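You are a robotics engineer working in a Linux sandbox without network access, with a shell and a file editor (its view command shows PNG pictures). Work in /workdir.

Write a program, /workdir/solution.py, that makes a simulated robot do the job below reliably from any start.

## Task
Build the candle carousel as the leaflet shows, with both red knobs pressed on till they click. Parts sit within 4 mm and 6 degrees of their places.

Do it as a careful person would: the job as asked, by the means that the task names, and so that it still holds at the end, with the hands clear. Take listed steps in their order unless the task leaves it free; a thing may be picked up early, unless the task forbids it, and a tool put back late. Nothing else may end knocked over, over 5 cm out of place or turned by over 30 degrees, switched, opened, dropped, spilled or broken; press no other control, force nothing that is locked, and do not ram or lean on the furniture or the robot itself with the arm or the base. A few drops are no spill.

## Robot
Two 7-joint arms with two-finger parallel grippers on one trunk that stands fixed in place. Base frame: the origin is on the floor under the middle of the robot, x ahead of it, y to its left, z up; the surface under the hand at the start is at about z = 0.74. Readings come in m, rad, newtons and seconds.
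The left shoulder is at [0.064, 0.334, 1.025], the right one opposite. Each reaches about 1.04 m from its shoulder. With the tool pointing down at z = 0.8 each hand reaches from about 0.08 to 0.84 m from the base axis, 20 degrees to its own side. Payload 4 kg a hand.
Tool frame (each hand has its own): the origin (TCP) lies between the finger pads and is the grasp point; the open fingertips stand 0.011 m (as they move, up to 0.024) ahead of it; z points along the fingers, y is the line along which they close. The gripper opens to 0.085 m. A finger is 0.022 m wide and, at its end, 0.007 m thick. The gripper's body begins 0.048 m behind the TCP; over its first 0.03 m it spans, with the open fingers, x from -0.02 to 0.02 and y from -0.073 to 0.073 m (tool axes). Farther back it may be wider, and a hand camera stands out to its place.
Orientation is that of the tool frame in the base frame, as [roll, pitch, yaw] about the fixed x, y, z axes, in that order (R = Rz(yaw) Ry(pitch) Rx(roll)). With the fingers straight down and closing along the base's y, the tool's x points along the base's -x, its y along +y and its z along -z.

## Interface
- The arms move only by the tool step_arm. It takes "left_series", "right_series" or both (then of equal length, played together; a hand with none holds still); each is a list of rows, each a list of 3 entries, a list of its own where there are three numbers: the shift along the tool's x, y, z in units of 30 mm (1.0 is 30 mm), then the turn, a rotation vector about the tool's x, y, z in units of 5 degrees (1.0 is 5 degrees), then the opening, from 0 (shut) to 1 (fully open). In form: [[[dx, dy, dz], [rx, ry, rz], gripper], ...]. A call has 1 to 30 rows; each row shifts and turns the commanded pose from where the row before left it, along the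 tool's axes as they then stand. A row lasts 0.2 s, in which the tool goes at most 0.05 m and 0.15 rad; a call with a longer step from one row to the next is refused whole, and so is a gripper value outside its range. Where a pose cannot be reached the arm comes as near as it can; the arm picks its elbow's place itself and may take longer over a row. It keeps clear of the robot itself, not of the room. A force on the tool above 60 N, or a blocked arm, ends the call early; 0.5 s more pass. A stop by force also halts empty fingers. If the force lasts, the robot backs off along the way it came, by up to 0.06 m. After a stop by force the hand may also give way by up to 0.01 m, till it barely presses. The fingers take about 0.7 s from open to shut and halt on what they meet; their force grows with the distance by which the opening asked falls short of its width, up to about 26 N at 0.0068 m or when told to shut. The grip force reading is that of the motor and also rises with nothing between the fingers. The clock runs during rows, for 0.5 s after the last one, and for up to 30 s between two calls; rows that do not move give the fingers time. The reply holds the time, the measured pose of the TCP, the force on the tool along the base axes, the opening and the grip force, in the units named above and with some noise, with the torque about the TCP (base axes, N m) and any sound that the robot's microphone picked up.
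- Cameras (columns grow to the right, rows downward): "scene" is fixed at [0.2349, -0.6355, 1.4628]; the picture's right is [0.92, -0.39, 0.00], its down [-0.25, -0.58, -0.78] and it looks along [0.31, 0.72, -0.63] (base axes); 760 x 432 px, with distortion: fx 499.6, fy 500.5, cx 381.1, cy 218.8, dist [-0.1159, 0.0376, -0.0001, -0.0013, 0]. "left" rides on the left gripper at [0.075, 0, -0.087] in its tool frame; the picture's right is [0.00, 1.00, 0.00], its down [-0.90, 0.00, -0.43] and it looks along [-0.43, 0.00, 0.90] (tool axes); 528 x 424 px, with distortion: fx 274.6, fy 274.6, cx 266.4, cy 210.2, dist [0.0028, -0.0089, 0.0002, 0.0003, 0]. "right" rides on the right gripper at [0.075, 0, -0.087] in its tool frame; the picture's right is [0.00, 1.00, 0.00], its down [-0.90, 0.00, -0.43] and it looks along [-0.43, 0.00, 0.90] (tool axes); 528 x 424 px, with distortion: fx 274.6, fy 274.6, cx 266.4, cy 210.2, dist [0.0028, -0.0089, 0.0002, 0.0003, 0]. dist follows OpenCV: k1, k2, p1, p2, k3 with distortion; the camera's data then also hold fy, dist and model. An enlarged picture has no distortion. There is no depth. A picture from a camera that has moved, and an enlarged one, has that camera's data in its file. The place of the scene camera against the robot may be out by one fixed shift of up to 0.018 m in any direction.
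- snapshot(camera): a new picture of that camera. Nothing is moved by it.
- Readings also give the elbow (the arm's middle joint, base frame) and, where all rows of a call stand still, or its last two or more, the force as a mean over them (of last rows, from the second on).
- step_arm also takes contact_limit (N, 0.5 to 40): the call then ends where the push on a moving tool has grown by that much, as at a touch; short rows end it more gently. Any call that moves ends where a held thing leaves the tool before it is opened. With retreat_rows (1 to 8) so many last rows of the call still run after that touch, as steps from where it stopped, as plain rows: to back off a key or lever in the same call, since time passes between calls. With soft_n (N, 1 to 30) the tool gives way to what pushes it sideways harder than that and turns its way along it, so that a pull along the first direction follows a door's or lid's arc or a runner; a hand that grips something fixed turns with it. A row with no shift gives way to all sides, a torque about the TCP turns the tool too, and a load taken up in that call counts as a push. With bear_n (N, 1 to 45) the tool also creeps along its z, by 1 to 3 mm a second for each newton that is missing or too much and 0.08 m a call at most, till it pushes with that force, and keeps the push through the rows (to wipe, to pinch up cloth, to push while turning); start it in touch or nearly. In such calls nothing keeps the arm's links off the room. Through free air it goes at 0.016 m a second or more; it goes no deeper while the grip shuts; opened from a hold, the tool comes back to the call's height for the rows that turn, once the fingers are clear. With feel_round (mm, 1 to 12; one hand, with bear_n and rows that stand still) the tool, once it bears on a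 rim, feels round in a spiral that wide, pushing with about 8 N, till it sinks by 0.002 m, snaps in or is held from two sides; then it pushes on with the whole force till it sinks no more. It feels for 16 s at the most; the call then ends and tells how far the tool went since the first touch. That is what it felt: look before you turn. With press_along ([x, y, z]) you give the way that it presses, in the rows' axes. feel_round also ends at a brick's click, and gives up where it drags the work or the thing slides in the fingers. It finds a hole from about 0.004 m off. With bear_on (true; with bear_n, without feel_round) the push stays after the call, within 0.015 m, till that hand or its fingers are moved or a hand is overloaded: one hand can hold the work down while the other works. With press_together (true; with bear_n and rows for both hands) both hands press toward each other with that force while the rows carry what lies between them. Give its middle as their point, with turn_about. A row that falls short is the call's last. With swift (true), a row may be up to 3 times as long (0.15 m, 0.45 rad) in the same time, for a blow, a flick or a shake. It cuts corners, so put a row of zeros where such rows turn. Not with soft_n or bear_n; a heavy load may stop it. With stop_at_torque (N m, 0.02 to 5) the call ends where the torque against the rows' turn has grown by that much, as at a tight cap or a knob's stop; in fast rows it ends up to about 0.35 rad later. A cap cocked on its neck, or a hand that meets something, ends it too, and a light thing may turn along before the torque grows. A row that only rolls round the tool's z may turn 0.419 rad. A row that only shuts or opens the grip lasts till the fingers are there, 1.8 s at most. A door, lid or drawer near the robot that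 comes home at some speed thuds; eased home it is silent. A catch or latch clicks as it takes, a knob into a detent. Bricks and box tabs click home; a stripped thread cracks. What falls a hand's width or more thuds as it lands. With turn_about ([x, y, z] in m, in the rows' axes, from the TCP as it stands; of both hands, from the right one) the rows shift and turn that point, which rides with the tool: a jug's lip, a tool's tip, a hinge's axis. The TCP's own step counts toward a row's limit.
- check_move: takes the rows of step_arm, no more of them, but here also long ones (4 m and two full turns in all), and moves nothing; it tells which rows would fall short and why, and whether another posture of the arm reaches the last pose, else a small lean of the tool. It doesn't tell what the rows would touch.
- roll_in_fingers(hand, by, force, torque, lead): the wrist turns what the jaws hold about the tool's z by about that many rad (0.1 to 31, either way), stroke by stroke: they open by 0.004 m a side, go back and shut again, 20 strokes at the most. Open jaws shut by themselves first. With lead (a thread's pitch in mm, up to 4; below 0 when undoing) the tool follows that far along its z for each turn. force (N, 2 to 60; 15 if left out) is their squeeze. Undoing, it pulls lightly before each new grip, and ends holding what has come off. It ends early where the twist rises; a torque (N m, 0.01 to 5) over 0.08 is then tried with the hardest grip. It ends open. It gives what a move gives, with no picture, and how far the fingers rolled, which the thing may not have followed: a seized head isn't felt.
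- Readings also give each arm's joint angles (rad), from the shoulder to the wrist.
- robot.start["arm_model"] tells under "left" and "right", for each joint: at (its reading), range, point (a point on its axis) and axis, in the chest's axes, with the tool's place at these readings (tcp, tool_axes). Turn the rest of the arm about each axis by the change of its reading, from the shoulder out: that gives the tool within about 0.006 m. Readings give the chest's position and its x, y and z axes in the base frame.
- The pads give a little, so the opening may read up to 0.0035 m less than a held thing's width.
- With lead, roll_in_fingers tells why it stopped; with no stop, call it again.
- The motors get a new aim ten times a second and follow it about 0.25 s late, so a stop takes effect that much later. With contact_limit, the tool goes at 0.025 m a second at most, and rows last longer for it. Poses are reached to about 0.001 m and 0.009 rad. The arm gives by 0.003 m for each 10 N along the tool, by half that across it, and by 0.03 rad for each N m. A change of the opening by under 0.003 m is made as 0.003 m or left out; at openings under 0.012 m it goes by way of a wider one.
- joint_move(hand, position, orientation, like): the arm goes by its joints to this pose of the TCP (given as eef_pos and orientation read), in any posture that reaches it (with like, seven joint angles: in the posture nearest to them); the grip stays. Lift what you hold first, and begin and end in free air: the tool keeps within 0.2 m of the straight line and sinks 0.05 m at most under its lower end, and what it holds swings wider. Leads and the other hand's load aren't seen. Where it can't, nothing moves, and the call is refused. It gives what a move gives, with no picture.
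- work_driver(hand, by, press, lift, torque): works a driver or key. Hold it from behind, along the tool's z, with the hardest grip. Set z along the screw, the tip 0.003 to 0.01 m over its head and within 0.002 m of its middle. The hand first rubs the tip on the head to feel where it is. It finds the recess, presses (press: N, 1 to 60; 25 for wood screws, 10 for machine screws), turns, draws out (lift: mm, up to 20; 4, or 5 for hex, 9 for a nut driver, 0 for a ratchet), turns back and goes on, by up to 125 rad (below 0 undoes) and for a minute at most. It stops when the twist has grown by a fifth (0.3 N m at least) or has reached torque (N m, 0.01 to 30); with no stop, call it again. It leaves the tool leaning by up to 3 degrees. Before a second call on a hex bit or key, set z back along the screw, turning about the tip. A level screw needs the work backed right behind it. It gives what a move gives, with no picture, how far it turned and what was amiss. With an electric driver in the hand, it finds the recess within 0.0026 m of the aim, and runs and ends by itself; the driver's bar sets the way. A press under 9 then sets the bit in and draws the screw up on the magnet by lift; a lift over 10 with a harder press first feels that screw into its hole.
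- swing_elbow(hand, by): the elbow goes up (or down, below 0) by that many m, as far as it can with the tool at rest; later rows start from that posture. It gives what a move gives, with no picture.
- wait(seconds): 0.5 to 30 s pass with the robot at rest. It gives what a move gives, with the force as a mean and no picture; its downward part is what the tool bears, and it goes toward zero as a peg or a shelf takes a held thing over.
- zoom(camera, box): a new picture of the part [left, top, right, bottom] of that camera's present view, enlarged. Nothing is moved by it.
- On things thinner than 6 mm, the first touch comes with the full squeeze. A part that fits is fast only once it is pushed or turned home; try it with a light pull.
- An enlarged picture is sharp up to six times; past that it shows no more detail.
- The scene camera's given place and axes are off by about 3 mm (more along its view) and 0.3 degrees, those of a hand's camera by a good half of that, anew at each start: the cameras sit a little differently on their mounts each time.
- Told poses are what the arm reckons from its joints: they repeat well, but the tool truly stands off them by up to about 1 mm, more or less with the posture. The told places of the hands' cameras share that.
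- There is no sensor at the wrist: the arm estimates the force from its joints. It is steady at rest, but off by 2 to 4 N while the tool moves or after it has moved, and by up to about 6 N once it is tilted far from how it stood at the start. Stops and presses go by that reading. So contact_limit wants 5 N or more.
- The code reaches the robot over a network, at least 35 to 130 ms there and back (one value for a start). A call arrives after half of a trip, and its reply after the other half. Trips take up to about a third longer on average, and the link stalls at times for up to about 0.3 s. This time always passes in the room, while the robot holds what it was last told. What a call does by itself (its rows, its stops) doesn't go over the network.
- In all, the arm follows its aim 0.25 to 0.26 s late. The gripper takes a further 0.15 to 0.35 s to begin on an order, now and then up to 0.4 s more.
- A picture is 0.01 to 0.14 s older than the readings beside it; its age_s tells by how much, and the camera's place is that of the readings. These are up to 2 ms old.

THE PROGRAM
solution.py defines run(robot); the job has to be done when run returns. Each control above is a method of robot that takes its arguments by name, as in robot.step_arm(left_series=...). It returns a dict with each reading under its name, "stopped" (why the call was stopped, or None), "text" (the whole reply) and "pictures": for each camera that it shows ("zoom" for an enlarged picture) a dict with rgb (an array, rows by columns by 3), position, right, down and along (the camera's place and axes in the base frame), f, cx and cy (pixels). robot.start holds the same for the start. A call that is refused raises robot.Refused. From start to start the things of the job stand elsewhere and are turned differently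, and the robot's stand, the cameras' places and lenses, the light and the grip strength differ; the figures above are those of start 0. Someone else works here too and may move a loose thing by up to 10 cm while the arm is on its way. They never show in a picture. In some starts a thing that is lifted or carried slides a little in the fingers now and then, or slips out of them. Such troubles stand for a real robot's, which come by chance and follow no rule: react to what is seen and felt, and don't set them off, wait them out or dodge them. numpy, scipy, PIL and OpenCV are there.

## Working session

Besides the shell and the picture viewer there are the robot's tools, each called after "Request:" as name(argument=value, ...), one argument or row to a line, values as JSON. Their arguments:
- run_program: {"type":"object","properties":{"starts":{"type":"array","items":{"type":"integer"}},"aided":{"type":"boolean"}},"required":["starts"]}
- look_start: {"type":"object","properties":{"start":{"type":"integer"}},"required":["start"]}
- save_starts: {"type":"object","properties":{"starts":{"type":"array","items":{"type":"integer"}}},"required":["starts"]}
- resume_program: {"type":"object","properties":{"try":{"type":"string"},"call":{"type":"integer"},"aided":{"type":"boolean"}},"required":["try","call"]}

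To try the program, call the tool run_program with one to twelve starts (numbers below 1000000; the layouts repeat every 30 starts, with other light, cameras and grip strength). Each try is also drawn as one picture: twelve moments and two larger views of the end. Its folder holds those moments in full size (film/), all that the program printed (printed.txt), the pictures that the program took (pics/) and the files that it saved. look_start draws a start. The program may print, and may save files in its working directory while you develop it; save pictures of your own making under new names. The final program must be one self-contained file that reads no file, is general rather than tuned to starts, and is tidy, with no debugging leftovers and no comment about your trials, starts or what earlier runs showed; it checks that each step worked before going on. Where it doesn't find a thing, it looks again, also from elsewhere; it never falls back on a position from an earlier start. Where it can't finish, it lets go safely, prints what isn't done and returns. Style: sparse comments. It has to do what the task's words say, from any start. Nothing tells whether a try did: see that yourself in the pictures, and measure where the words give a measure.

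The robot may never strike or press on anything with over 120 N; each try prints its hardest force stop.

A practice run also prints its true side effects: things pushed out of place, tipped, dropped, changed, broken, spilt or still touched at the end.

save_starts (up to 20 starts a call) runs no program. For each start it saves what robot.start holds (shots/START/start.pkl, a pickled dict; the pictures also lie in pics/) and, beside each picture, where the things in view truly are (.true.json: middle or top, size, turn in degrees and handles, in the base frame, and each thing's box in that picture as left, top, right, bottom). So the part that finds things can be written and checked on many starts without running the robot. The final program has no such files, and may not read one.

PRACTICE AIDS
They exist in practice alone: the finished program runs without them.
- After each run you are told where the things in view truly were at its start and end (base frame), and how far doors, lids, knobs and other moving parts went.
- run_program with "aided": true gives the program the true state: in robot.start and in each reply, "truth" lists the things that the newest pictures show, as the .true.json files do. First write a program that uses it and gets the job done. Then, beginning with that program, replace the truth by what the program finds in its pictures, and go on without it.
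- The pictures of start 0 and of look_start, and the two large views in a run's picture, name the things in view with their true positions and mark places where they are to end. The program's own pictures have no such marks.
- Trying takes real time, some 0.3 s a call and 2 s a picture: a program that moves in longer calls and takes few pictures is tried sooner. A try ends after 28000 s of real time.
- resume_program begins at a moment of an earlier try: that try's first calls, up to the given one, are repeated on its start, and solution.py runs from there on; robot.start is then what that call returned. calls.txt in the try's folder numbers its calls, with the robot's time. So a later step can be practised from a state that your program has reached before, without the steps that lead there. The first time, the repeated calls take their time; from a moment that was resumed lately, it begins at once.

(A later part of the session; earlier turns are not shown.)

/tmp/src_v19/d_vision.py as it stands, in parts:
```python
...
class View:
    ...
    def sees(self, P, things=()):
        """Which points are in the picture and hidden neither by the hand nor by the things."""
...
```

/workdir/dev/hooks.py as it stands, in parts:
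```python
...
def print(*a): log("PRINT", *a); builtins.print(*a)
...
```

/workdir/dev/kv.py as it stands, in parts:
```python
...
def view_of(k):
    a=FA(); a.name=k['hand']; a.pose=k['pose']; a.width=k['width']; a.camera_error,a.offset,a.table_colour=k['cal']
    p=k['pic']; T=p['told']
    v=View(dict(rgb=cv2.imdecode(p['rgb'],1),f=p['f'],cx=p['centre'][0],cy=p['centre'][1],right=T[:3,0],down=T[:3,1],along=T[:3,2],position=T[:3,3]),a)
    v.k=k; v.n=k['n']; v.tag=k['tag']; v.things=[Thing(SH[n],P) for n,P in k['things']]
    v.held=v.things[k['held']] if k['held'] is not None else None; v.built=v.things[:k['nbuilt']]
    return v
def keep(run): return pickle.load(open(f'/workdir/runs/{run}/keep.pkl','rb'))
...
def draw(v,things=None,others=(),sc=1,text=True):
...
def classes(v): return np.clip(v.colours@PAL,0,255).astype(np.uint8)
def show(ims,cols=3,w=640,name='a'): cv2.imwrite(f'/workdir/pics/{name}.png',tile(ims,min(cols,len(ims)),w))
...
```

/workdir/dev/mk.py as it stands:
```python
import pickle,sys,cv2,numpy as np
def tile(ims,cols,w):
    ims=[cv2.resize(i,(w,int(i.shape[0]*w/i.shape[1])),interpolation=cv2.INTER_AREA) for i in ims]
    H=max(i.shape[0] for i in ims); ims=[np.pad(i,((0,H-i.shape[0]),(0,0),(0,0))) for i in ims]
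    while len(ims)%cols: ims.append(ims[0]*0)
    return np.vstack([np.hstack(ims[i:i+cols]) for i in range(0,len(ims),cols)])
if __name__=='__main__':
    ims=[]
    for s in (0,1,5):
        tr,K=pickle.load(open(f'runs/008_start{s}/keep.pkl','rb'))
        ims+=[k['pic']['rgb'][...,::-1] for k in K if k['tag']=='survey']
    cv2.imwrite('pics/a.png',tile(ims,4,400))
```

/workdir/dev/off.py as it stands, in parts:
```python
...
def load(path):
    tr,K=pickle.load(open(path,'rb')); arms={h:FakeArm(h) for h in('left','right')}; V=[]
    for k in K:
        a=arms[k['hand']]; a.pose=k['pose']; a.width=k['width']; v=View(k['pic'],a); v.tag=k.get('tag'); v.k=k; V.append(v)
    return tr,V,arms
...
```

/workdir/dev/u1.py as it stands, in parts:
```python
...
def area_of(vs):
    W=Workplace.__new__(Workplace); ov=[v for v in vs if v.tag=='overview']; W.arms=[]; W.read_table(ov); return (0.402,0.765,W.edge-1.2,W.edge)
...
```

```bash
cd /workdir && cat lg.sh; grep -h "DROP\|SURVEY\|locate\|LEAN\|RELAY\|PRINT" runs/022_start45/log.txt | cut -c1-200 | head -70
```

```text
#!/bin/bash
# lg.sh RUN [from-call] [to-call]
grep -v "joints allow" runs/$1/log.txt | grep -v "| stops so far: [0-9]*$" | grep -v "survey " | sed 's/np.float64(\([0-9.]*\))/\1/g; s/| carrier truth.*//; s/  */ /g' | awk -v a=${2:-0} -v b=${3:-99999} '{n=substr($2,2)+0; if ($2 !~ /^#/ || (n>=a && n<=b)) print}' | cut -c1-${W:-210}
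   0.0 #0 DROPS ['tree', 'pillar', 'fan']
  96.0 #53   SURVEY changed: [] views 18
 304.7 #155 DROP near 94 mm, height 25
 310.2 #156 PRINT the tree has slipped out of the fingers; going at it again
 356.8 #188   locate tree 13 sure 0.64 (array([540.4, 136.9, 774.4]), 'truth d[ 0.4  0.8 -0.3] tilt 88.3/89 yaw -6/175')
 400.0 #203   locate tree 5 sure 0.66 (array([540.3, 136.8, 774.3]), 'truth d[ 0.3  0.8 -0.4] tilt 88.4/89 yaw -4/175')
 400.0 #203   SURVEY changed: [] views 50
 400.0 #203 RELAY tree False
 442.1 #225 RELAY tree True
 442.1 #225 PRINT the tree had to be set down anew; going at it again
 479.9 #248 RELAY tree True
 479.9 #248 PRINT the tree had to be righted; going at it again
 645.6 #343 DROP near 68 mm, height 77
 650.8 #344 PRINT the pillar has slipped out of the fingers; going at it again
 702.0 #378   locate pillar 13 sure 0.39 (array([560.2, 287. , 764.2]), 'truth d[ 1.3 -6.4  1.5] tilt 75.8/104 yaw 33/56')
 763.9 #396   locate pillar 5 sure 0.21 (array([561.9, 255.5, 773.1]), 'truth d[  2.9 -35.    9.8] tilt 104.7/104 yaw -31/56')
 763.9 #396   locate pillar 13 sure 0.22 (array([ 406. , -236.4,  786.8]), 'truth d[-289.5  -13.2  -38.9] tilt 119.7/0 yaw -154/-90')
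 817.6 #409   locate pillar 4 sure 0.12 (array([ 322.5, -225.2,  835.8]), 'truth d[-372.4   -4.7   10.7] tilt 93.8/0 yaw -177/-90')
 817.6 #409   locate pillar 13 sure 0.27 (array([ 410.2, -225.1,  799.2]), 'truth d[-284.4   -4.2  -24.8] tilt 48.7/0 yaw 133/-90')
 868.0 #420   locate pillar 4 sure 0.14 (array([ 325.7, -202.3,  830.2]), 'truth d[-369.    21.1    4.6] tilt 112.2/0 yaw -106/-90')
 897.8 #438   locate pillar 21 sure 0.21 (array([561. , 258.6, 769. ]), 'truth d[  2.  -34.9   6.1] tilt 84.2/104 yaw 54/56')
 955.9 #452   locate pillar 5 sure 0.12 (array([563.9, 236.1, 815. ]), 'truth d[  4.9 -55.9  53.5] tilt 0.0/104 yaw -0/56')
 955.9 #452   locate pillar 21 sure 0.21 (array([564.5, 292.1, 778.4]), 'truth d[ 5.8 -1.2 16.2] tilt 60.3/104 yaw 171/56')
1010.7 #465   locate pillar 5 sure 0.20 (array([560.9, 274.6, 767.3]), 'truth d[  1.9 -18.8   4.6] tilt 77.3/104 yaw 46/56')
1010.7 #465   locate pillar 21 sure 0.19 (array([562.8, 269. , 776.4]), 'truth d[  3.9 -24.4  13.9] tilt 67.9/104 yaw 85/56')
1075.1 #481   locate pillar 5 sure 0.23 (array([557.8, 314.7, 759.8]), 'truth d[-1.  21.2 -3. ] tilt 85.8/104 yaw -162/56')
1112.8 #497   locate pillar 29 sure 0.14 (array([561.8, 306.6, 779.9]), 'truth d[ 2.8 13.3 16.3] tilt 116.0/104 yaw -136/56')
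1171.0 #513   locate pillar 5 sure 0.20 (array([565.3, 240.3, 776. ]), 'truth d[  6.1 -50.3  12.7] tilt 104.4/104 yaw -161/56')
1171.0 #513   locate pillar 29 sure 0.13 (array([565.3, 237.1, 785.1]), 'truth d[  6.5 -56.2  22.7] tilt 67.1/104 yaw 180/56')
1241.1 #529   locate pillar 5 sure 0.19 (array([558.5, 309.1, 766.3]), 'truth d[-0.3 15.6  3.2] tilt 93.5/104 yaw -177/56')
1241.1 #529   locate pillar 29 sure 0.08 (array([562.9, 278.1, 815. ]), 'truth d[  3.9 -13.9  53.5] tilt 0.0/104 yaw 0/56')
1299.7 #543   locate pillar 5 sure 0.15 (array([550.9, 190.1, 781.4]), 'truth d[  -7.7 -100.6   17.8] tilt 111.4/104 yaw -167/56')
1299.7 #543   SURVEY changed: [('pillar', 'MISSING')] views 144
1299.7 #543 PRINT the pillar is not seen; going at it again
1372.2 #575   locate pillar 13 sure 0.54 (array([559.9, 290.9, 763.1]), 'truth d[ 0.8  0.3 -0.3] tilt 104.2/104 yaw -172/56')
1427.0 #590   locate pillar 5 sure 0.24 (array([561.8, 255.9, 772.2]), 'truth d[  2.8 -34.6   8.9] tilt 101.8/104 yaw -20/56')
1427.0 #590   locate pillar 13 sure 0.27 (array([ 415.7, -222.6,  811.5]), 'truth d[-279.8    0.2  -14.7] tilt 140.5/0 yaw -128/-90')
1481.8 #602   locate pillar 4 sure 0.09 (array([ 334.2, -225.1,  815.6]), 'truth d[-361.1   -4.4   -8.7] tilt 61.8/0 yaw -39/-90')
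1481.8 #602   locate pillar 13 sure 0.24 (array([ 413.5, -259.1,  806.6]), 'truth d[-281.   -38.   -17.3] tilt 42.4/0 yaw 118/-90')
1532.6 #612   locate pillar 4 sure 0.04 (array([ 386.3, -316.7,  815. ]), 'truth d[-308.7  -94.7   -8.5] tilt 0.0/0 yaw -0/-90')
1564.2 #629   locate pillar 21 sure 0.17 (array([563.2, 286.3, 774. ]), 'truth d[ 4.4 -4.3 11.6] tilt 67.7/104 yaw -177/56')
1633.6 #647   locate pillar 5 sure 0.18 (array([561.7, 246.3, 763.8]), 'truth d[  2.8 -47.2   0.9] tilt 85.4/104 yaw 13/56')
1633.6 #647   locate pillar 21 sure 0.15 (array([566.1, 270.8, 785.2]), 'truth d[  7.3 -19.9  22.8] tilt 68.3/104 yaw -121/56')
1691.9 #661   locate pillar 5 sure 0.19 (array([561.5, 271.1, 767.5]), 'truth d[  2.4 -19.4   4.3] tilt 97.1/104 yaw -175/56')
1691.9 #661   locate pillar 21 sure 0.14 (array([572.1, 280.1, 803.5]), 'truth d[ 12.9 -13.1  39.7] tilt 122.2/104 yaw 106/56')
1750.3 #675   locate pillar 5 sure 0.20 (array([562. , 249.9, 773.7]), 'truth d[  3.  -43.6  11.1] tilt 76.1/104 yaw 170/56')
1787.4 #692   locate pillar 29 sure 0.24 (array([561.1, 274.8, 767.2]), 'truth d[  2.  -15.8   3.7] tilt 109.2/104 yaw -177/56')
1861.2 #713   locate pillar 5 sure 0.20 (array([550.8, 190.6, 761.6]), 'truth d[  -7.8 -100.1   -1.9] tilt 108.9/104 yaw -178/56')
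1861.2 #713   locate pillar 29 sure 0.19 (array([561.9, 299.8, 776.6]), 'truth d[ 3.1  6.5 14.4] tilt 61.0/104 yaw 45/56')
1919.5 #727   locate pillar 5 sure 0.20 (array([563.2, 260.3, 771.4]), 'truth d[  4.4 -33.2   8.8] tilt 74.5/104 yaw 76/56')
1919.5 #727   locate pillar 29 sure 0.15 (array([563.1, 235.2, 780.3]), 'truth d[  4.2 -58.2  17.8] tilt 69.7/104 yaw 177/56')
1979.2 #742   locate pillar 5 sure 0.23 (array([558.5, 306.9, 760.5]), 'truth d[-0.6 16.4 -2.7] tilt 97.5/104 yaw 27/56')
1979.2 #742   SURVEY changed: [('pillar', 'MISSING')] views 216
1979.2 #742 PRINT the pillar is not seen; going at it again
2060.7 #779   locate pillar 13 sure 0.56 (array([560.1, 290.8, 763.1]), 'truth d[ 1.   0.3 -0.3] tilt 104.4/104 yaw -178/56')
2112.8 #793   locate pillar 5 sure 0.22 (array([561.5, 257.9, 771.3]), 'truth d[  2.5 -35.6   8.6] tilt 76.7/104 yaw 60/56')
2112.8 #793   locate pillar 13 sure 0.23 (array([562.4, 288. , 782.5]), 'truth d[ 3.4 -5.5 19.3] tilt 96.3/104 yaw -1/56')
2171.1 #807   locate pillar 5 sure 0.20 (array([561.3, 256.1, 764.9]), 'truth d[  2.3 -37.4   2. ] tilt 83.4/104 yaw 174/56')
2171.1 #807   locate pillar 13 sure 0.21 (array([ 420.8, -241.9,  821. ]), 'truth d[-274.7  -18.8   -5. ] tilt 128.9/0 yaw -144/-90')
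2227.8 #821   locate pillar 4 sure 0.10 (array([ 505.6, -316.6,  830.4]), 'truth d[-190.8  -94.4    5.7] tilt 76.6/0 yaw -172/-90')
2260.1 #839   locate pillar 21 sure 0.25 (array([560.8, 279.1, 767. ]), 'truth d[  1.7 -11.4   3.7] tilt 98.5/104 yaw 178/56')
2317.9 #853   locate pillar 5 sure 0.23 (array([557.2, 331.9, 754.7]), 'truth d[-2.  41.4 -8.5] tilt 98.8/104 yaw 10/56')
2317.9 #853   locate pillar 21 sure 0.14 (array([564.6, 267.9, 778.1]), 'truth d[  5.7 -22.7  15.6] tilt 68.1/104 yaw -179/56')
2388.9 #872   locate pillar 5 sure 0.13 (array([564.6, 238.9, 815. ]), 'truth d[  5.6 -53.1  53.5] tilt 0.0/104 yaw -0/56')
2388.9 #872   locate pillar 21 sure 0.14 (array([564.6, 245.3, 784.7]), 'truth d[  5.3 -48.1  21.2] tilt 111.3/104 yaw 172/56')
2445.9 #885   locate pillar 5 sure 0.19 (array([558.5, 316.4, 763.4]), 'truth d[-0.3 23.   0.4] tilt 90.1/104 yaw 5/56')
2482.2 #902   locate pillar 29 sure 0.14 (array([563.9, 259.6, 793.5]), 'truth d[  4.8 -31.2  29.6] tilt 129.5/104 yaw -171/56')
2552.2 #920   locate pillar 5 sure 0.25 (array([558.8, 305.8, 760. ]), 'truth d[-0.3 15.2 -3.2] tilt 100.2/104 yaw 3/56')
2552.2 #920   locate pillar 29 sure 0.07 (array([559.5, 296.9, 815. ]), 'truth d[ 0.5  4.9 53.5] tilt 0.0/104 yaw 0/56')
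2606.8 #931   locate pillar 5 sure 0.17 (array([563. , 250. , 772.4]), 'truth d[  4.1 -43.5   9.8] tilt 77.9/104 yaw -9/56')
```

```bash
cd /workdir && cat dev/kv.py dev/u1.py; python3 - <<'E'
import pickle,cv2
K=pickle.load(open('/workdir/runs/022_start45/keep.pkl','rb'))
print(len(K)); print({cv2.imdecode(k['pic']['rgb'],1).shape for k in K[:60]})
E
W=230 ./lg.sh 022_start47 60 | grep -v "plan \|built check" | head -90
```

```text
import pickle,sys,glob,time
exec(''.join(open(f).read() for f in sorted(glob.glob('/workdir/src/[a-i]_*.py'))))
from mk import tile
np.set_printoptions(precision=2,suppress=True,linewidth=200)
SH={s.name:s for s in (BASE,TURNTABLE,BRIDGE,TREE,SNOWMAN,TEALIGHT,PILLAR,KNOB,FAN,BLOCK)}
NAMES={'carousel base':BASE,'carousel turntable':TURNTABLE,'turned fir tree':TREE,'turned snowman':SNOWMAN,'carousel pillar':PILLAR,'carousel bridge':BRIDGE,'carousel fan':FAN,'carousel tealight':TEALIGHT,'ball knob':KNOB,'spindle block':BLOCK}
class FA: pass
def view_of(k):
    a=FA(); a.name=k['hand']; a.pose=k['pose']; a.width=k['width']; a.camera_error,a.offset,a.table_colour=k['cal']
    p=k['pic']; T=p['told']
    v=View(dict(rgb=cv2.imdecode(p['rgb'],1),f=p['f'],cx=p['centre'][0],cy=p['centre'][1],right=T[:3,0],down=T[:3,1],along=T[:3,2],position=T[:3,3]),a)
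    v.k=k; v.n=k['n']; v.tag=k['tag']; v.things=[Thing(SH[n],P) for n,P in k['things']]
    v.held=v.things[k['held']] if k['held'] is not None else None; v.built=v.things[:k['nbuilt']]
    return v
def keep(run): return pickle.load(open(f'/workdir/runs/{run}/keep.pkl','rb'))
def views(run,ns=None,tags=None): return [view_of(k) for k in keep(run) if (ns is None or k['n'] in ns) and (tags is None or k['tag'] in tags)]
def draw(v,things=None,others=(),sc=1,text=True):
    things=v.things if things is None else things
    im=cv2.resize(v.rgb[...,::-1],None,fx=sc,fy=sc,interpolation=cv2.INTER_CUBIC).copy()
    for t in things:
        P,n=v.edges_of([t],[o for o in [*things,*others] if o is not t])
        if len(P)==0: continue
        off,m=v.match(P,n,0.2*MM); uv,size=v.project(P)
        for (x,y),o,mm,z in zip(uv,off,m,size):
            ok=mm>0.25 and abs(o)<max(0.45*MM,1.2*z)
            cv2.circle(im,(int(((x+0.5)*sc-0.5)*16),int(((y+0.5)*sc-0.5)*16)),14,(0,255,0) if ok else (255,0,255),-1,cv2.LINE_AA,4)
    if text: cv2.putText(im,f'{v.n} {v.tag} {v.arm.name[0]}',(8,24),0,0.8,(0,255,255),2)
    return im
PAL=np.array([[0,0,255],[0,255,0],[0,140,200],[255,255,255],[255,0,200],[0,0,0],[255,255,0],[90,40,0]])
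def classes(v): return np.clip(v.colours@PAL,0,255).astype(np.uint8)
def show(ims,cols=3,w=640,name='a'): cv2.imwrite(f'/workdir/pics/{name}.png',tile(ims,min(cols,len(ims)),w))
if __name__=='__main__':
    ims=[]
    for a in sys.argv[1:]:
        if a.startswith('-'): continue
        run,ns=a.split(':')
        if ns=='': print([(k['n'],k['tag']) for k in keep(run)]); continue
        for v in views(run,set(map(int,ns.split(',')))):
            ims.append(draw(v,[] if '-raw' in sys.argv else None,sc=2))
            if '-c' in sys.argv: ims.append(classes(v))
    if ims: show(ims,2 if len(ims)<=4 else 3,900 if len(ims)<=4 else 640)
from kv import *
def truth_of(vs,shape,near):
    c=[x for v in vs for x in v.k['truth'] if NAMES.get(x['name']) is shape]
    return min(c,key=lambda x:norm(np.array(x['centre'])-near)) if c else None
def report(t,vs):
    if t is None: return 'none'
    mid=t.at(t.shape.edges[:,2].max()/2); x=truth_of(vs,t.shape,mid)
    return '%s lean %.0f az %.0f | err %s tilt %s'%((mid*1000).round(),angle(t.pose[:3,2],UP)/DEG,heading(t.pose[:3,2])/DEG,x and ((mid-x['centre'])*1000).round(1),x and x['tilt'])
def survey_views(run,after):
    K=keep(run); out=[]
    for k in K:
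        if k['n']>after:
            if k['tag'] not in('overview','circle') and out: break
            if k['tag'] in('overview','circle'):
                if k['tag']=='overview' and out and (out[-1]['tag']=='circle' or len(out)>=8): break
                out.append(k)
    return [view_of(k) for k in out]
def area_of(vs):
    W=Workplace.__new__(Workplace); ov=[v for v in vs if v.tag=='overview']; W.arms=[]; W.read_table(ov); return (0.402,0.765,W.edge-1.2,W.edge)
CASES=[('021_start45',153,TREE),('021_start46',206,PILLAR),('021_start47',88,SNOWMAN),('021_start47',261,TEALIGHT),('021_start47',302,TEALIGHT),('021_start48',105,SNOWMAN),('021_start49',139,SNOWMAN),
  ('013_start1',234,PILLAR),('017_start34',65,TURNTABLE),('017_start34',319,PILLAR),('017_start35',63,TURNTABLE),('017_start37',63,TURNTABLE),('017_start37',356,KNOB)]
def lost_one(vs,shape):
    v=vs[-1]; loose=v.things[len(v.built):]
    c=[t for t in loose if t.shape is shape]
    return min(c,key=lambda t:settle(t,vs,[])[1]) if len(c)>1 else c[0]
if __name__=='__main__':
    ims=[]
    for i,(run,after,shape) in enumerate(CASES):
        if len(sys.argv)>1 and str(i) not in sys.argv[1].split(','): continue
        vs=survey_views(run,after); t=lost_one(vs,shape); others=[o for o in vs[-1].things if o is not t]
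        area=area_of(vs)
        t0=time.time(); f0,s0=search(shape,vs,others,area,[],[]); t1=time.time(); f,s=rummage(shape,vs,others,area,[])
        print(i,run,shape.name,len(vs),'search %.2f'%s0,'rummage %.2f'%s,report(f,vs),'%.0f %.0fs'%(t1-t0,time.time()-t1),flush=True)
        if f:
            v=max(vs,key=lambda v:v.sees(f.points,others).sum()*v.f); im=draw(v,[f],others,sc=2); u=(v.project(f.middle)[0]*2).astype(int)
            r=int(max(np.ptp(v.project(f.points)[0],axis=0))*1.3)+20; im=cv2.copyMakeBorder(im,r,r,r,r,0); ims.append(cv2.resize(im[u[1]:u[1]+2*r,u[0]:u[0]+2*r],(400,400)))
    show(ims,5,360)
539
{(425, 528, 3)}
 135.3 #60 creep False off [-0.1 0.3 0.3] dF [-0.8 -0.5 0.5]
 136.5 #61 jaws 0.0 -> 6.0 grip 31.8 dF [ 0.1 -0.1 0.1]
 143.3 #66 measure turntable [0.95, 0.95, 0.91] in hand [ 0.7 -0.3 0.1] [ 0.2 -0.2 -0.1] carrier [-0.2 0. -0.1] -0.0 off seat [-0. -1.6 35. ] truth d[-0. 2. -1.1] tilt 0.7/1 yaw -117/-117 
 144.9 #68 measure turntable [0.96, 0.96, 0.96] in hand [ 0.1 -0.3 -0.1] [-0. -0.2 -0.1] carrier [-0.3 -0.2 0.1] 0.0 off seat [ 1.1 -0.6 19.3] truth d[-0.2 1.2 -0.7] tilt 0.3/0 yaw -117/-117 
 148.9 #70 creep False off [ 0.3 -0.2 -0. ] dF [-0.6 0.4 0.3]
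 150.1 #71 jaws 28.0 -> 27.9 grip 0.1 dF [0.3 0. 0.8]
 153.1 #74 confirm turntable 0.97 moved [ 0.5 -0.5 -0. ] 0.2 deg truth d[-0.5 0.9 -1. ] tilt 0.0/0 yaw -117/-117
 153.1 #74 SEATED turntable
 160.1 #78 confirm turntable 0.99 moved [ 0.4 -0. -0.1] 0.2 deg truth d[-0.6 1.5 -1.1] tilt 0.1/0 yaw -117/-117
 170.8 #83 confirm snowman 0.88 moved [-0.7 1. 0. ] 0.0 deg truth d[-0.2 2. -0. ] tilt 0.0/0 yaw 0/166
 170.8 #83 nose truth d[-0.2 2. -0. ] tilt 0.0/0 yaw 166/166
 170.8 #83 SPUN -30 truth d[-1. 1.4 -1. ] tilt 0.0/0 yaw -117/-117
 178.9 #87 confirm snowman 0.89 moved [ 0.5 -0.3 -0. ] 0.0 deg truth d[ 0.3 1.7 -0. ] tilt 0.0/0 yaw 166/166
 183.2 #89 creep False off [ 0.1 -0.4 0.3] dF [ 1.3 -0.7 0.2]
 184.7 #90 creep False off [ 0.3 -0.2 -0.3] dF [-1.5 0. -0.4]
 185.8 #91 jaws 0.0 -> 26.1 grip 32.7 dF [0. 0. 0.]
 188.8 #93 DROP near 19 mm, height 28
 193.7 #94 reply step_arm fake drop | FAKE left the tool
 193.7 #94 ! drive the snowman has slipped out of the fingers 
 193.7 #94 ! lower the snowman has slipped out of the fingers 
 193.7 #94 ! seat the snowman has slipped out of the fingers 
 193.7 #94 PRINT the snowman has slipped out of the fingers; going at it again
 242.1 #127 read_spin 0.88 truth d[ 0.3 1.5 -0.8] tilt 0.0/0 yaw -117/-117
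 242.1 #127 locate tealight 13 sure 0.59 (array([ 575.3, -260.5, 755.5]), 'truth d[-0.9 5. 0. ] tilt 20.5/0 yaw -179/-64')
 284.7 #144 locate tealight 5 sure 0.71 (array([ 575.8, -261.5, 756. ]), 'truth d[ 0.8 1.5 -0. ] tilt 0.0/0 yaw -0/-64')
 284.7 #144 locate snowman 13 sure 0.28 (array([ 387.2, -435.4, 761. ]), 'truth d[-214.9 -502.9 -38.5] tilt 63.7/0 yaw 178/-119')
 315.0 #151 ! drive the right hand finds no free way 
 323.9 #155 locate snowman 4 sure 0.03 (array([ 396.1, -490.1, 759. ]), 'truth d[-198.9 -563.1 -35. ] tilt 0.0/0 yaw 0/-119')
 323.9 #155 locate snowman 13 sure 0.33 (array([ 387.7, -434.8, 776.7]), 'truth d[-216.2 -507.5 -22.7] tilt 62.9/0 yaw 161/-119')
 362.2 #163 ! drive the right hand finds no free way 
 371.2 #167 locate snowman 4 sure 0.22 (array([ 452.1, -472.8, 777. ]), 'truth d[-143. -553.1 -20.2] tilt 47.2/0 yaw -108/-119')
 371.2 #167 locate snowman 13 sure 0.20 (array([766.9, 27.9, 759. ]), 'truth d[171.9 -45.1 -35. ] tilt 0.0/0 yaw -0/-119')
 426.2 #182 locate snowman 5 sure 0.03 (array([772.9, -29.6, 759. ]), 'truth d[ 177.9 -102.6 -35. ] tilt 0.0/0 yaw -0/-119')
 444.6 #184 STRAIGHTENED left [ 0.4 1.1 0.6 0.3 -0.6 1.9 -1.2] [ 0. 0.2 0. 1.5 -0. 1.4 0. ]
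 461.1 #199 locate snowman 21 sure 0.29 (array([400.7, 667.9, 786.2]), 'truth d[-202.7 594.7 -12.3] tilt 56.4/0 yaw 99/-119')
 491.1 #204 ! drive the left hand finds no free way 
 497.4 #207 ! drive the left hand finds no free way 
 503.7 #208 reply step_arm stopped in row 28 (left hand): the force on the tool passed its limit at 67 | 
 503.7 #208 ! drive the left hand was stopped: stopped in row 28 (left hand): the force on the tool passed its limit at 67 N (the readings are from after the stop); the commanded pose is now the measured one 
 503.7 #208 locate snowman 2 sure 0.13 (array([374. , 616.5, 782.8]), 'truth d[-229.3 539. -24.6] tilt 109.9/0 yaw 100/-119')
 503.7 #208 locate snowman 21 sure 0.31 (array([373.5, 698.1, 746.6]), 'truth d[-229.8 624.8 -51.9] tilt 56.3/0 yaw 121/-119')
 503.7 #208 ! drive the left hand finds no free way 
 503.7 #208 ! drive the left hand finds no free way 
 535.0 #212 ! drive the left hand finds no free way 
 540.8 #213 reply step_arm stopped in row 26 (left hand): the force on the tool passed its limit at 78 | 
 540.8 #213 ! drive the left hand was stopped: stopped in row 26 (left hand): the force on the tool passed its limit at 78 N (the readings are from after the stop); the commanded pose is now the measured one 
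 540.8 #213 locate snowman 1 sure 0.02 (array([427.5, 754.3, 759. ]), 'truth d[-167.5 681.3 -35. ] tilt 0.0/0 yaw 0/-119')
 540.8 #213 locate snowman 21 sure 0.20 (array([ 752.3, -491.2, 765.2]), 'truth d[ 165.5 -566.9 -33.8] tilt 59.6/0 yaw 113/-119')
 580.3 #216 ! drive the left hand falls short of its place 
 601.7 #227 locate snowman 4 sure 0.04 (array([ 798. , -552.5, 759. ]), 'truth d[ 203. -625.5 -35. ] tilt 0.0/0 yaw 0/-119')
 635.7 #245 locate snowman 29 sure 0.10 (array([ 768.2, -311.3, 759. ]), 'truth d[ 173.2 -384.3 -35. ] tilt 0.0/0 yaw 0/-119')
 694.2 #260 locate snowman 5 sure 0.03 (array([ 830. , -260.2, 759. ]), 'truth d[ 235. -333.2 -35. ] tilt 0.0/0 yaw 0/-119')
 694.2 #260 locate snowman 29 sure 0.10 (array([768.4, -69.3, 759. ]), 'truth d[ 173.4 -142.3 -35. ] tilt 0.0/0 yaw -0/-119')
 752.9 #276 locate snowman 5 sure 0.09 (array([793.2, -40.4, 809.9]), 'truth d[ 205.3 -106.6 7.7] tilt 79.5/0 yaw 130/-119')
 752.9 #276 locate snowman 29 sure 0.10 (array([ 768. , -324.9, 759. ]), 'truth d[ 173. -397.9 -35. ] tilt 0.0/0 yaw 0/-119')
 810.8 #292 locate snowman 5 sure 0.03 (array([ 771.3, -337.9, 759. ]), 'truth d[ 176.3 -410.9 -35. ] tilt 0.0/0 yaw 0/-119')
 810.8 #292 SURVEY changed: [('snowman', 'MISSING')] views 94
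 810.8 #292 PRINT the snowman is not seen; going at it again
 871.8 #321 read_spin 0.89 truth d[ 0.3 1.5 -0.9] tilt 0.0/0 yaw 63/-117
 871.8 #321 locate tealight 13 sure 0.52 (array([ 575.5, -261.4, 756. ]), 'truth d[0.5 1.6 0. ] tilt 0.0/0 yaw -0/-64')
 917.7 #337 locate tealight 5 sure 0.72 (array([ 575.5, -261.3, 756. ]), 'truth d[ 0.5 1.7 -0. ] tilt 0.0/0 yaw -0/-64')
 917.7 #337 locate snowman 13 sure 0.39 (array([ 389.8, -430.6, 780.5]), 'truth d[-214.3 -503.4 -19.3] tilt 65.4/0 yaw 154/-119')
 945.7 #344 ! drive the right hand finds no free way 
 953.7 #347 locate snowman 4 sure 0.19 (array([ 457.8, -478.7, 768.5]), 'truth d[-136.4 -559.7 -29.5] tilt 53.0/0 yaw 49/-119')
 953.7 #347 locate snowman 13 sure 0.19 (array([766.8, 28. , 759. ]), 'truth d[171.8 -45. -35. ] tilt 0.0/0 yaw -0/-119')
1011.9 #364 locate snowman 5 sure 0.12 (array([771.1, -47.3, 766.3]), 'truth d[ 176.1 -119.4 -27.7] tilt 4.9/0 yaw -90/-119')
1011.9 #364 locate snowman 13 sure 0.23 (array([ 398.2, -415.3, 785.3]), 'truth d[-205. -492.8 -15.2] tilt 69.4/0 yaw -44/-119')
1057.2 #375 ! drive the right hand finds no free way 
1066.2 #379 locate snowman 4 sure 0.26 (array([ 473.8, -475.5, 773.1]), 'truth d[-121.2 -555.6 -23.9] tilt 45.7/0 yaw 112/-119')
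1095.6 #393 locate snowman 21 sure 0.31 (array([374.2, 690.7, 747.6]), 'truth d[-229. 617.6 -50.8] tilt 55.7/0 yaw -76/-119')
1124.1 #395 ! drive the left hand finds no free way 
1130.4 #398 ! drive the left hand finds no free way 
1136.4 #399 reply step_arm stopped in row 26 (left hand): the force on the tool passed its limit at 80 | 
1136.4 #399 ! drive the left hand was stopped: stopped in row 26 (left hand): the force on the tool passed its limit at 80 N (the readings are from after the stop); the commanded pose is now the measured one 
1136.4 #399 locate snowman 2 sure 0.13 (array([373.5, 620.8, 768. ]), 'truth d[-227.4 539.8 -36.9] tilt 94.8/0 yaw 143/-119')
1136.4 #399 locate snowman 21 sure 0.17 (array([ 754.4, -492.4, 758.1]), 'truth d[ 165.9 -570. -39.7] tilt 52.1/0 yaw 25/-119')
1169.9 #402 ! drive the left hand falls short of its place 
1193.4 #414 locate snowman 4 sure 0.05 (array([ 811. , -513.2, 759. ]), 'truth d[ 216. -586.2 -35. ] tilt 0.0/0 yaw -0/-119')
1193.4 #414 locate snowman 21 sure 0.15 (array([ 748.5, -488.4, 772.9]), 'truth d[ 160.9 -567.6 -28.6] tilt 75.5/0 yaw -64/-119')
1251.2 #429 locate snowman 5 sure 0.14 (array([ 684.4, -527.5, 808.5]), 'truth d[ 90. -609.8 0.9] tilt 110.9/0 yaw 136/-119')
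1271.9 #445 locate snowman 29 sure 0.09 (array([769. , -83.9, 759. ]), 'truth d[ 174. -156.9 -35. ] tilt 0.0/0 yaw 0/-119')
1334.2 #460 locate snowman 5 sure 0.09 (array([797. , -38.8, 801.7]), 'truth d[ 206.9 -103.6 0.7] tilt 73.1/0 yaw 7/-119')
1334.2 #460 locate snowman 29 sure 0.07 (array([ 763.6, -310.7, 759. ]), 'truth d[ 168.6 -383.7 -35. ] tilt 0.0/0 yaw 0/-119')
1392.4 #474 locate snowman 5 sure 0.03 (array([ 816.2, -250.4, 759. ]), 'truth d[ 221.2 -323.4 -35. ] tilt 0.0/0 yaw -0/-119')
1392.4 #474 locate snowman 29 sure 0.11 (array([ 720.3, -498.6, 761.9]), 'truth d[ 117.6 -567. -46.7] tilt 117.1/0 yaw 29/-119')
1450.9 #488 locate snowman 5 sure 0.05 (array([ 768.4, -559.7, 759. ]), 'truth d[ 173.4 -632.7 -35. ] tilt 0.0/0 yaw 0/-119')
1450.9 #488 SURVEY changed: [('snowman', 'MISSING')] views 167
1450.9 #488 PRINT the snowman is not seen; going at it again
1527.1 #518 read_spin 0.89 truth d[ 0.4 1.6 -1. ] tilt 0.0/0 yaw -117/-117
1527.1 #518 locate tealight 13 sure 0.57 (array([ 575.6, -261.3, 756. ]), 'truth d[0.6 1.7 0. ] tilt 0.0/0 yaw 0/-64')
```

```bash
cd /workdir/dev && python3 kv.py 022_start47: | tr -d "'" | cut -c1-900; python3 - <<'E'
from kv import *
vs=[v for v in map(view_of,[k for k in keep('022_start47') if 94<k['n']<=127])]
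print([(v.n,v.tag) for v in vs])
ims=[]
for v in vs:
    if v.tag=='circle' or v.sees(np.array([[0.595,0.073,0.8]]))[0]: ims+= [draw(v,[],sc=1),classes(v)]
show(ims,4,450)
E
```

```text
[(9, overview), (10, overview), (13, overview), (14, overview), (17, overview), (18, overview), (21, overview), (22, overview), (25, circle), (28, circle), (31, circle), (35, circle), (38, circle), (43, circle), (45, circle), (48, circle), (51, circle), (54, circle), (57, confirm), (66, measure), (68, measure), (74, confirm), (78, confirm), (83, confirm), (87, confirm), (98, overview), (99, overview), (102, overview), (103, overview), (108, overview), (109, overview), (112, overview), (113, overview), (116, circle), (119, circle), (121, circle), (124, circle), (127, circle), (132, circle), (135, circle), (137, circle), (141, circle), (144, circle), (146, circle), (149, circle), (151, circle), (155, circle), (158, circle), (160, circle), (163, circle), (167, circle), (171, circle), (174, circle), (176, circle), (180, circle), (182, circle), (186, overview), (187, overview), (190, overview
[(98, 'overview'), (99, 'overview'), (102, 'overview'), (103, 'overview'), (108, 'overview'), (109, 'overview'), (112, 'overview'), (113, 'overview'), (116, 'circle'), (119, 'circle'), (121, 'circle'), (124, 'circle'), (127, 'circle')]
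```

View /workdir/pics/a.png

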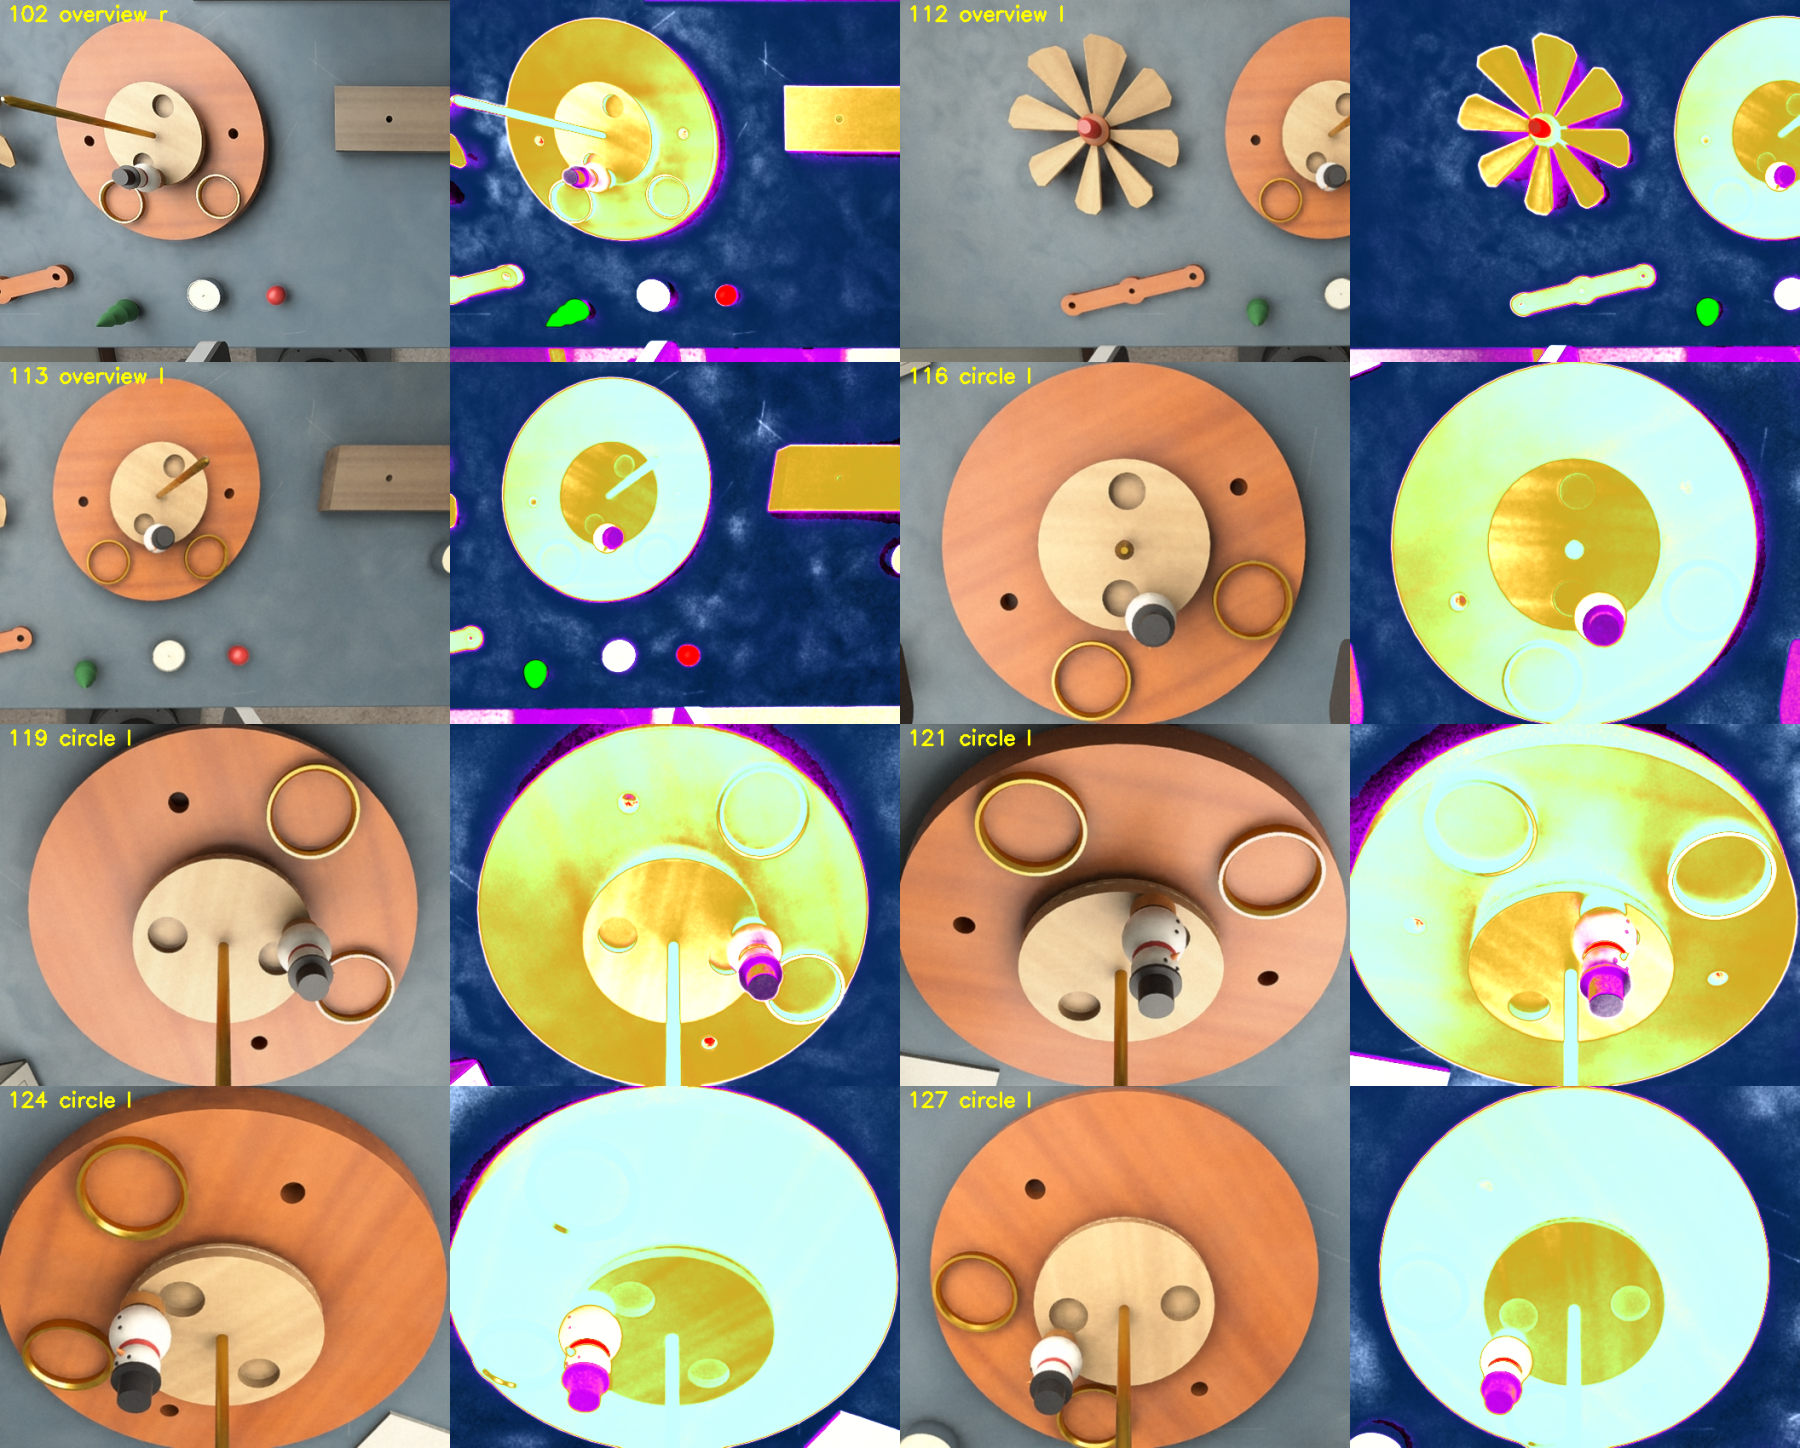

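```bash
cd /workdir/dev && python3 - <<'E'
from u1 import *
K=keep('022_start47')
vs=[view_of(k) for k in K if k['n']<=22]
print(area_of(vs))
for k in K:
    if 198<k['n']<215: print(k['n'],k['tag'],k['hand'],k['pose'][:3,3],k['pose'][:3,2],k['pose'][:3,0])
show([draw(view_of(k),[],sc=1) for k in K if k['n'] in (17,18,21,22,9,10) or 199<k['n']<213],4,450)
E
grep -n "stop" ../runs/022_start47/log.txt | grep reply | cut -c1-200 | head -12; ls ../runs/022_start47/film | head -20
```

```text
(0.402, 0.765, np.float64(-0.49), np.float64(0.71))
199 overview right [ 0.6  -0.    1.07] [ 0. -0. -1.] [1. 0. 0.]
204 circle left [0.38 0.65 1.01] [ 0.3   0.3  -0.91] [0.65 0.64 0.42]
207 circle left [0.39 0.51 1.  ] [ 0.04  0.42 -0.9 ] [-0.08 -0.9  -0.43]
212 circle left [0.37 0.54 1.  ] [ 0.01  0.4  -0.92] [ 0.01 -0.92 -0.4 ]
63: 503.7 #208    reply step_arm stopped in row 28 (left hand): the force on the tool passed its limit at 67 | 
70: 540.8 #213    reply step_arm stopped in row 26 (left hand): the force on the tool passed its limit at 78 | 
112:1136.4 #399    reply step_arm stopped in row 26 (left hand): the force on the tool passed its limit at 80 | 
157:1803.7 #590    reply step_arm stopped in row 28 (left hand): the force on the tool passed its limit at 67 | 
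202:2454.2 #790    reply step_arm stopped in row 28 (left hand): the force on the tool passed its limit at 78 | 
209:2492.0 #795    reply step_arm stopped in row 26 (left hand): the force on the tool passed its limit at 67 | 
251:3084.7 #980    reply step_arm stopped in row 25 (left hand): the force on the tool passed its limit at 71 | 
278:3546.4 #1136    reply step_arm stopped in row 28 (left hand): the force on the tool passed its limit at 69 | 
353:4405.1 #1417    reply step_arm stopped in row 26 (left hand): the force on the tool passed its limit at 79 | 
359:4446.7 #1425    reply step_arm stopped in row 27 (left hand): the force on the tool passed its limit at 78 | 
00_0s.png
01_56s.png
02_169s.png
03_277s.png
04_528s.png
05_1124s.png
06_1387s.png
07_1938s.png
08_2407s.png
09_2986s.png
10_4096s.png
11_4531s.png
```

View /workdir/pics/a.png

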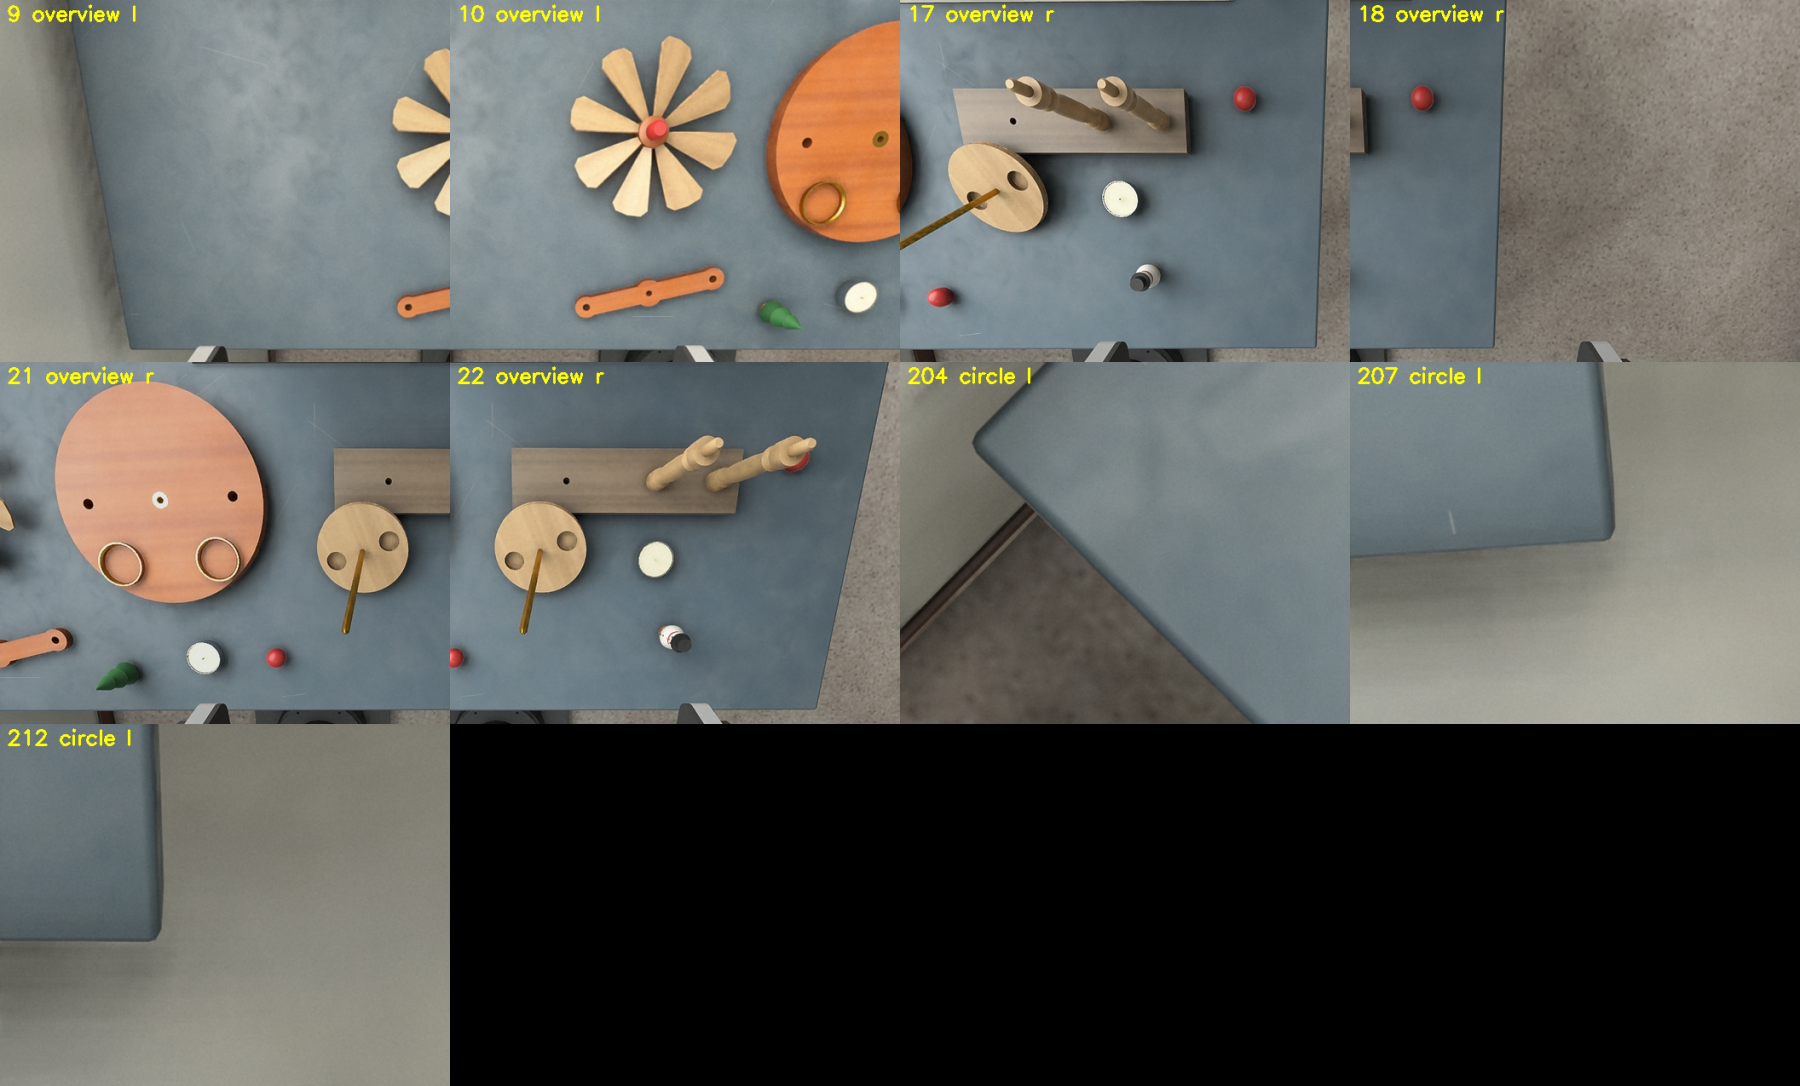

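```bash
cd /workdir && cat > solution.py <<'E'
def run(robot):
    s=robot.start
    print(s["text"])
    robot.snapshot(camera="scene")
    print(robot.start.get("arm_model",{}).get("left"))
E
```

```text
(no output)
```

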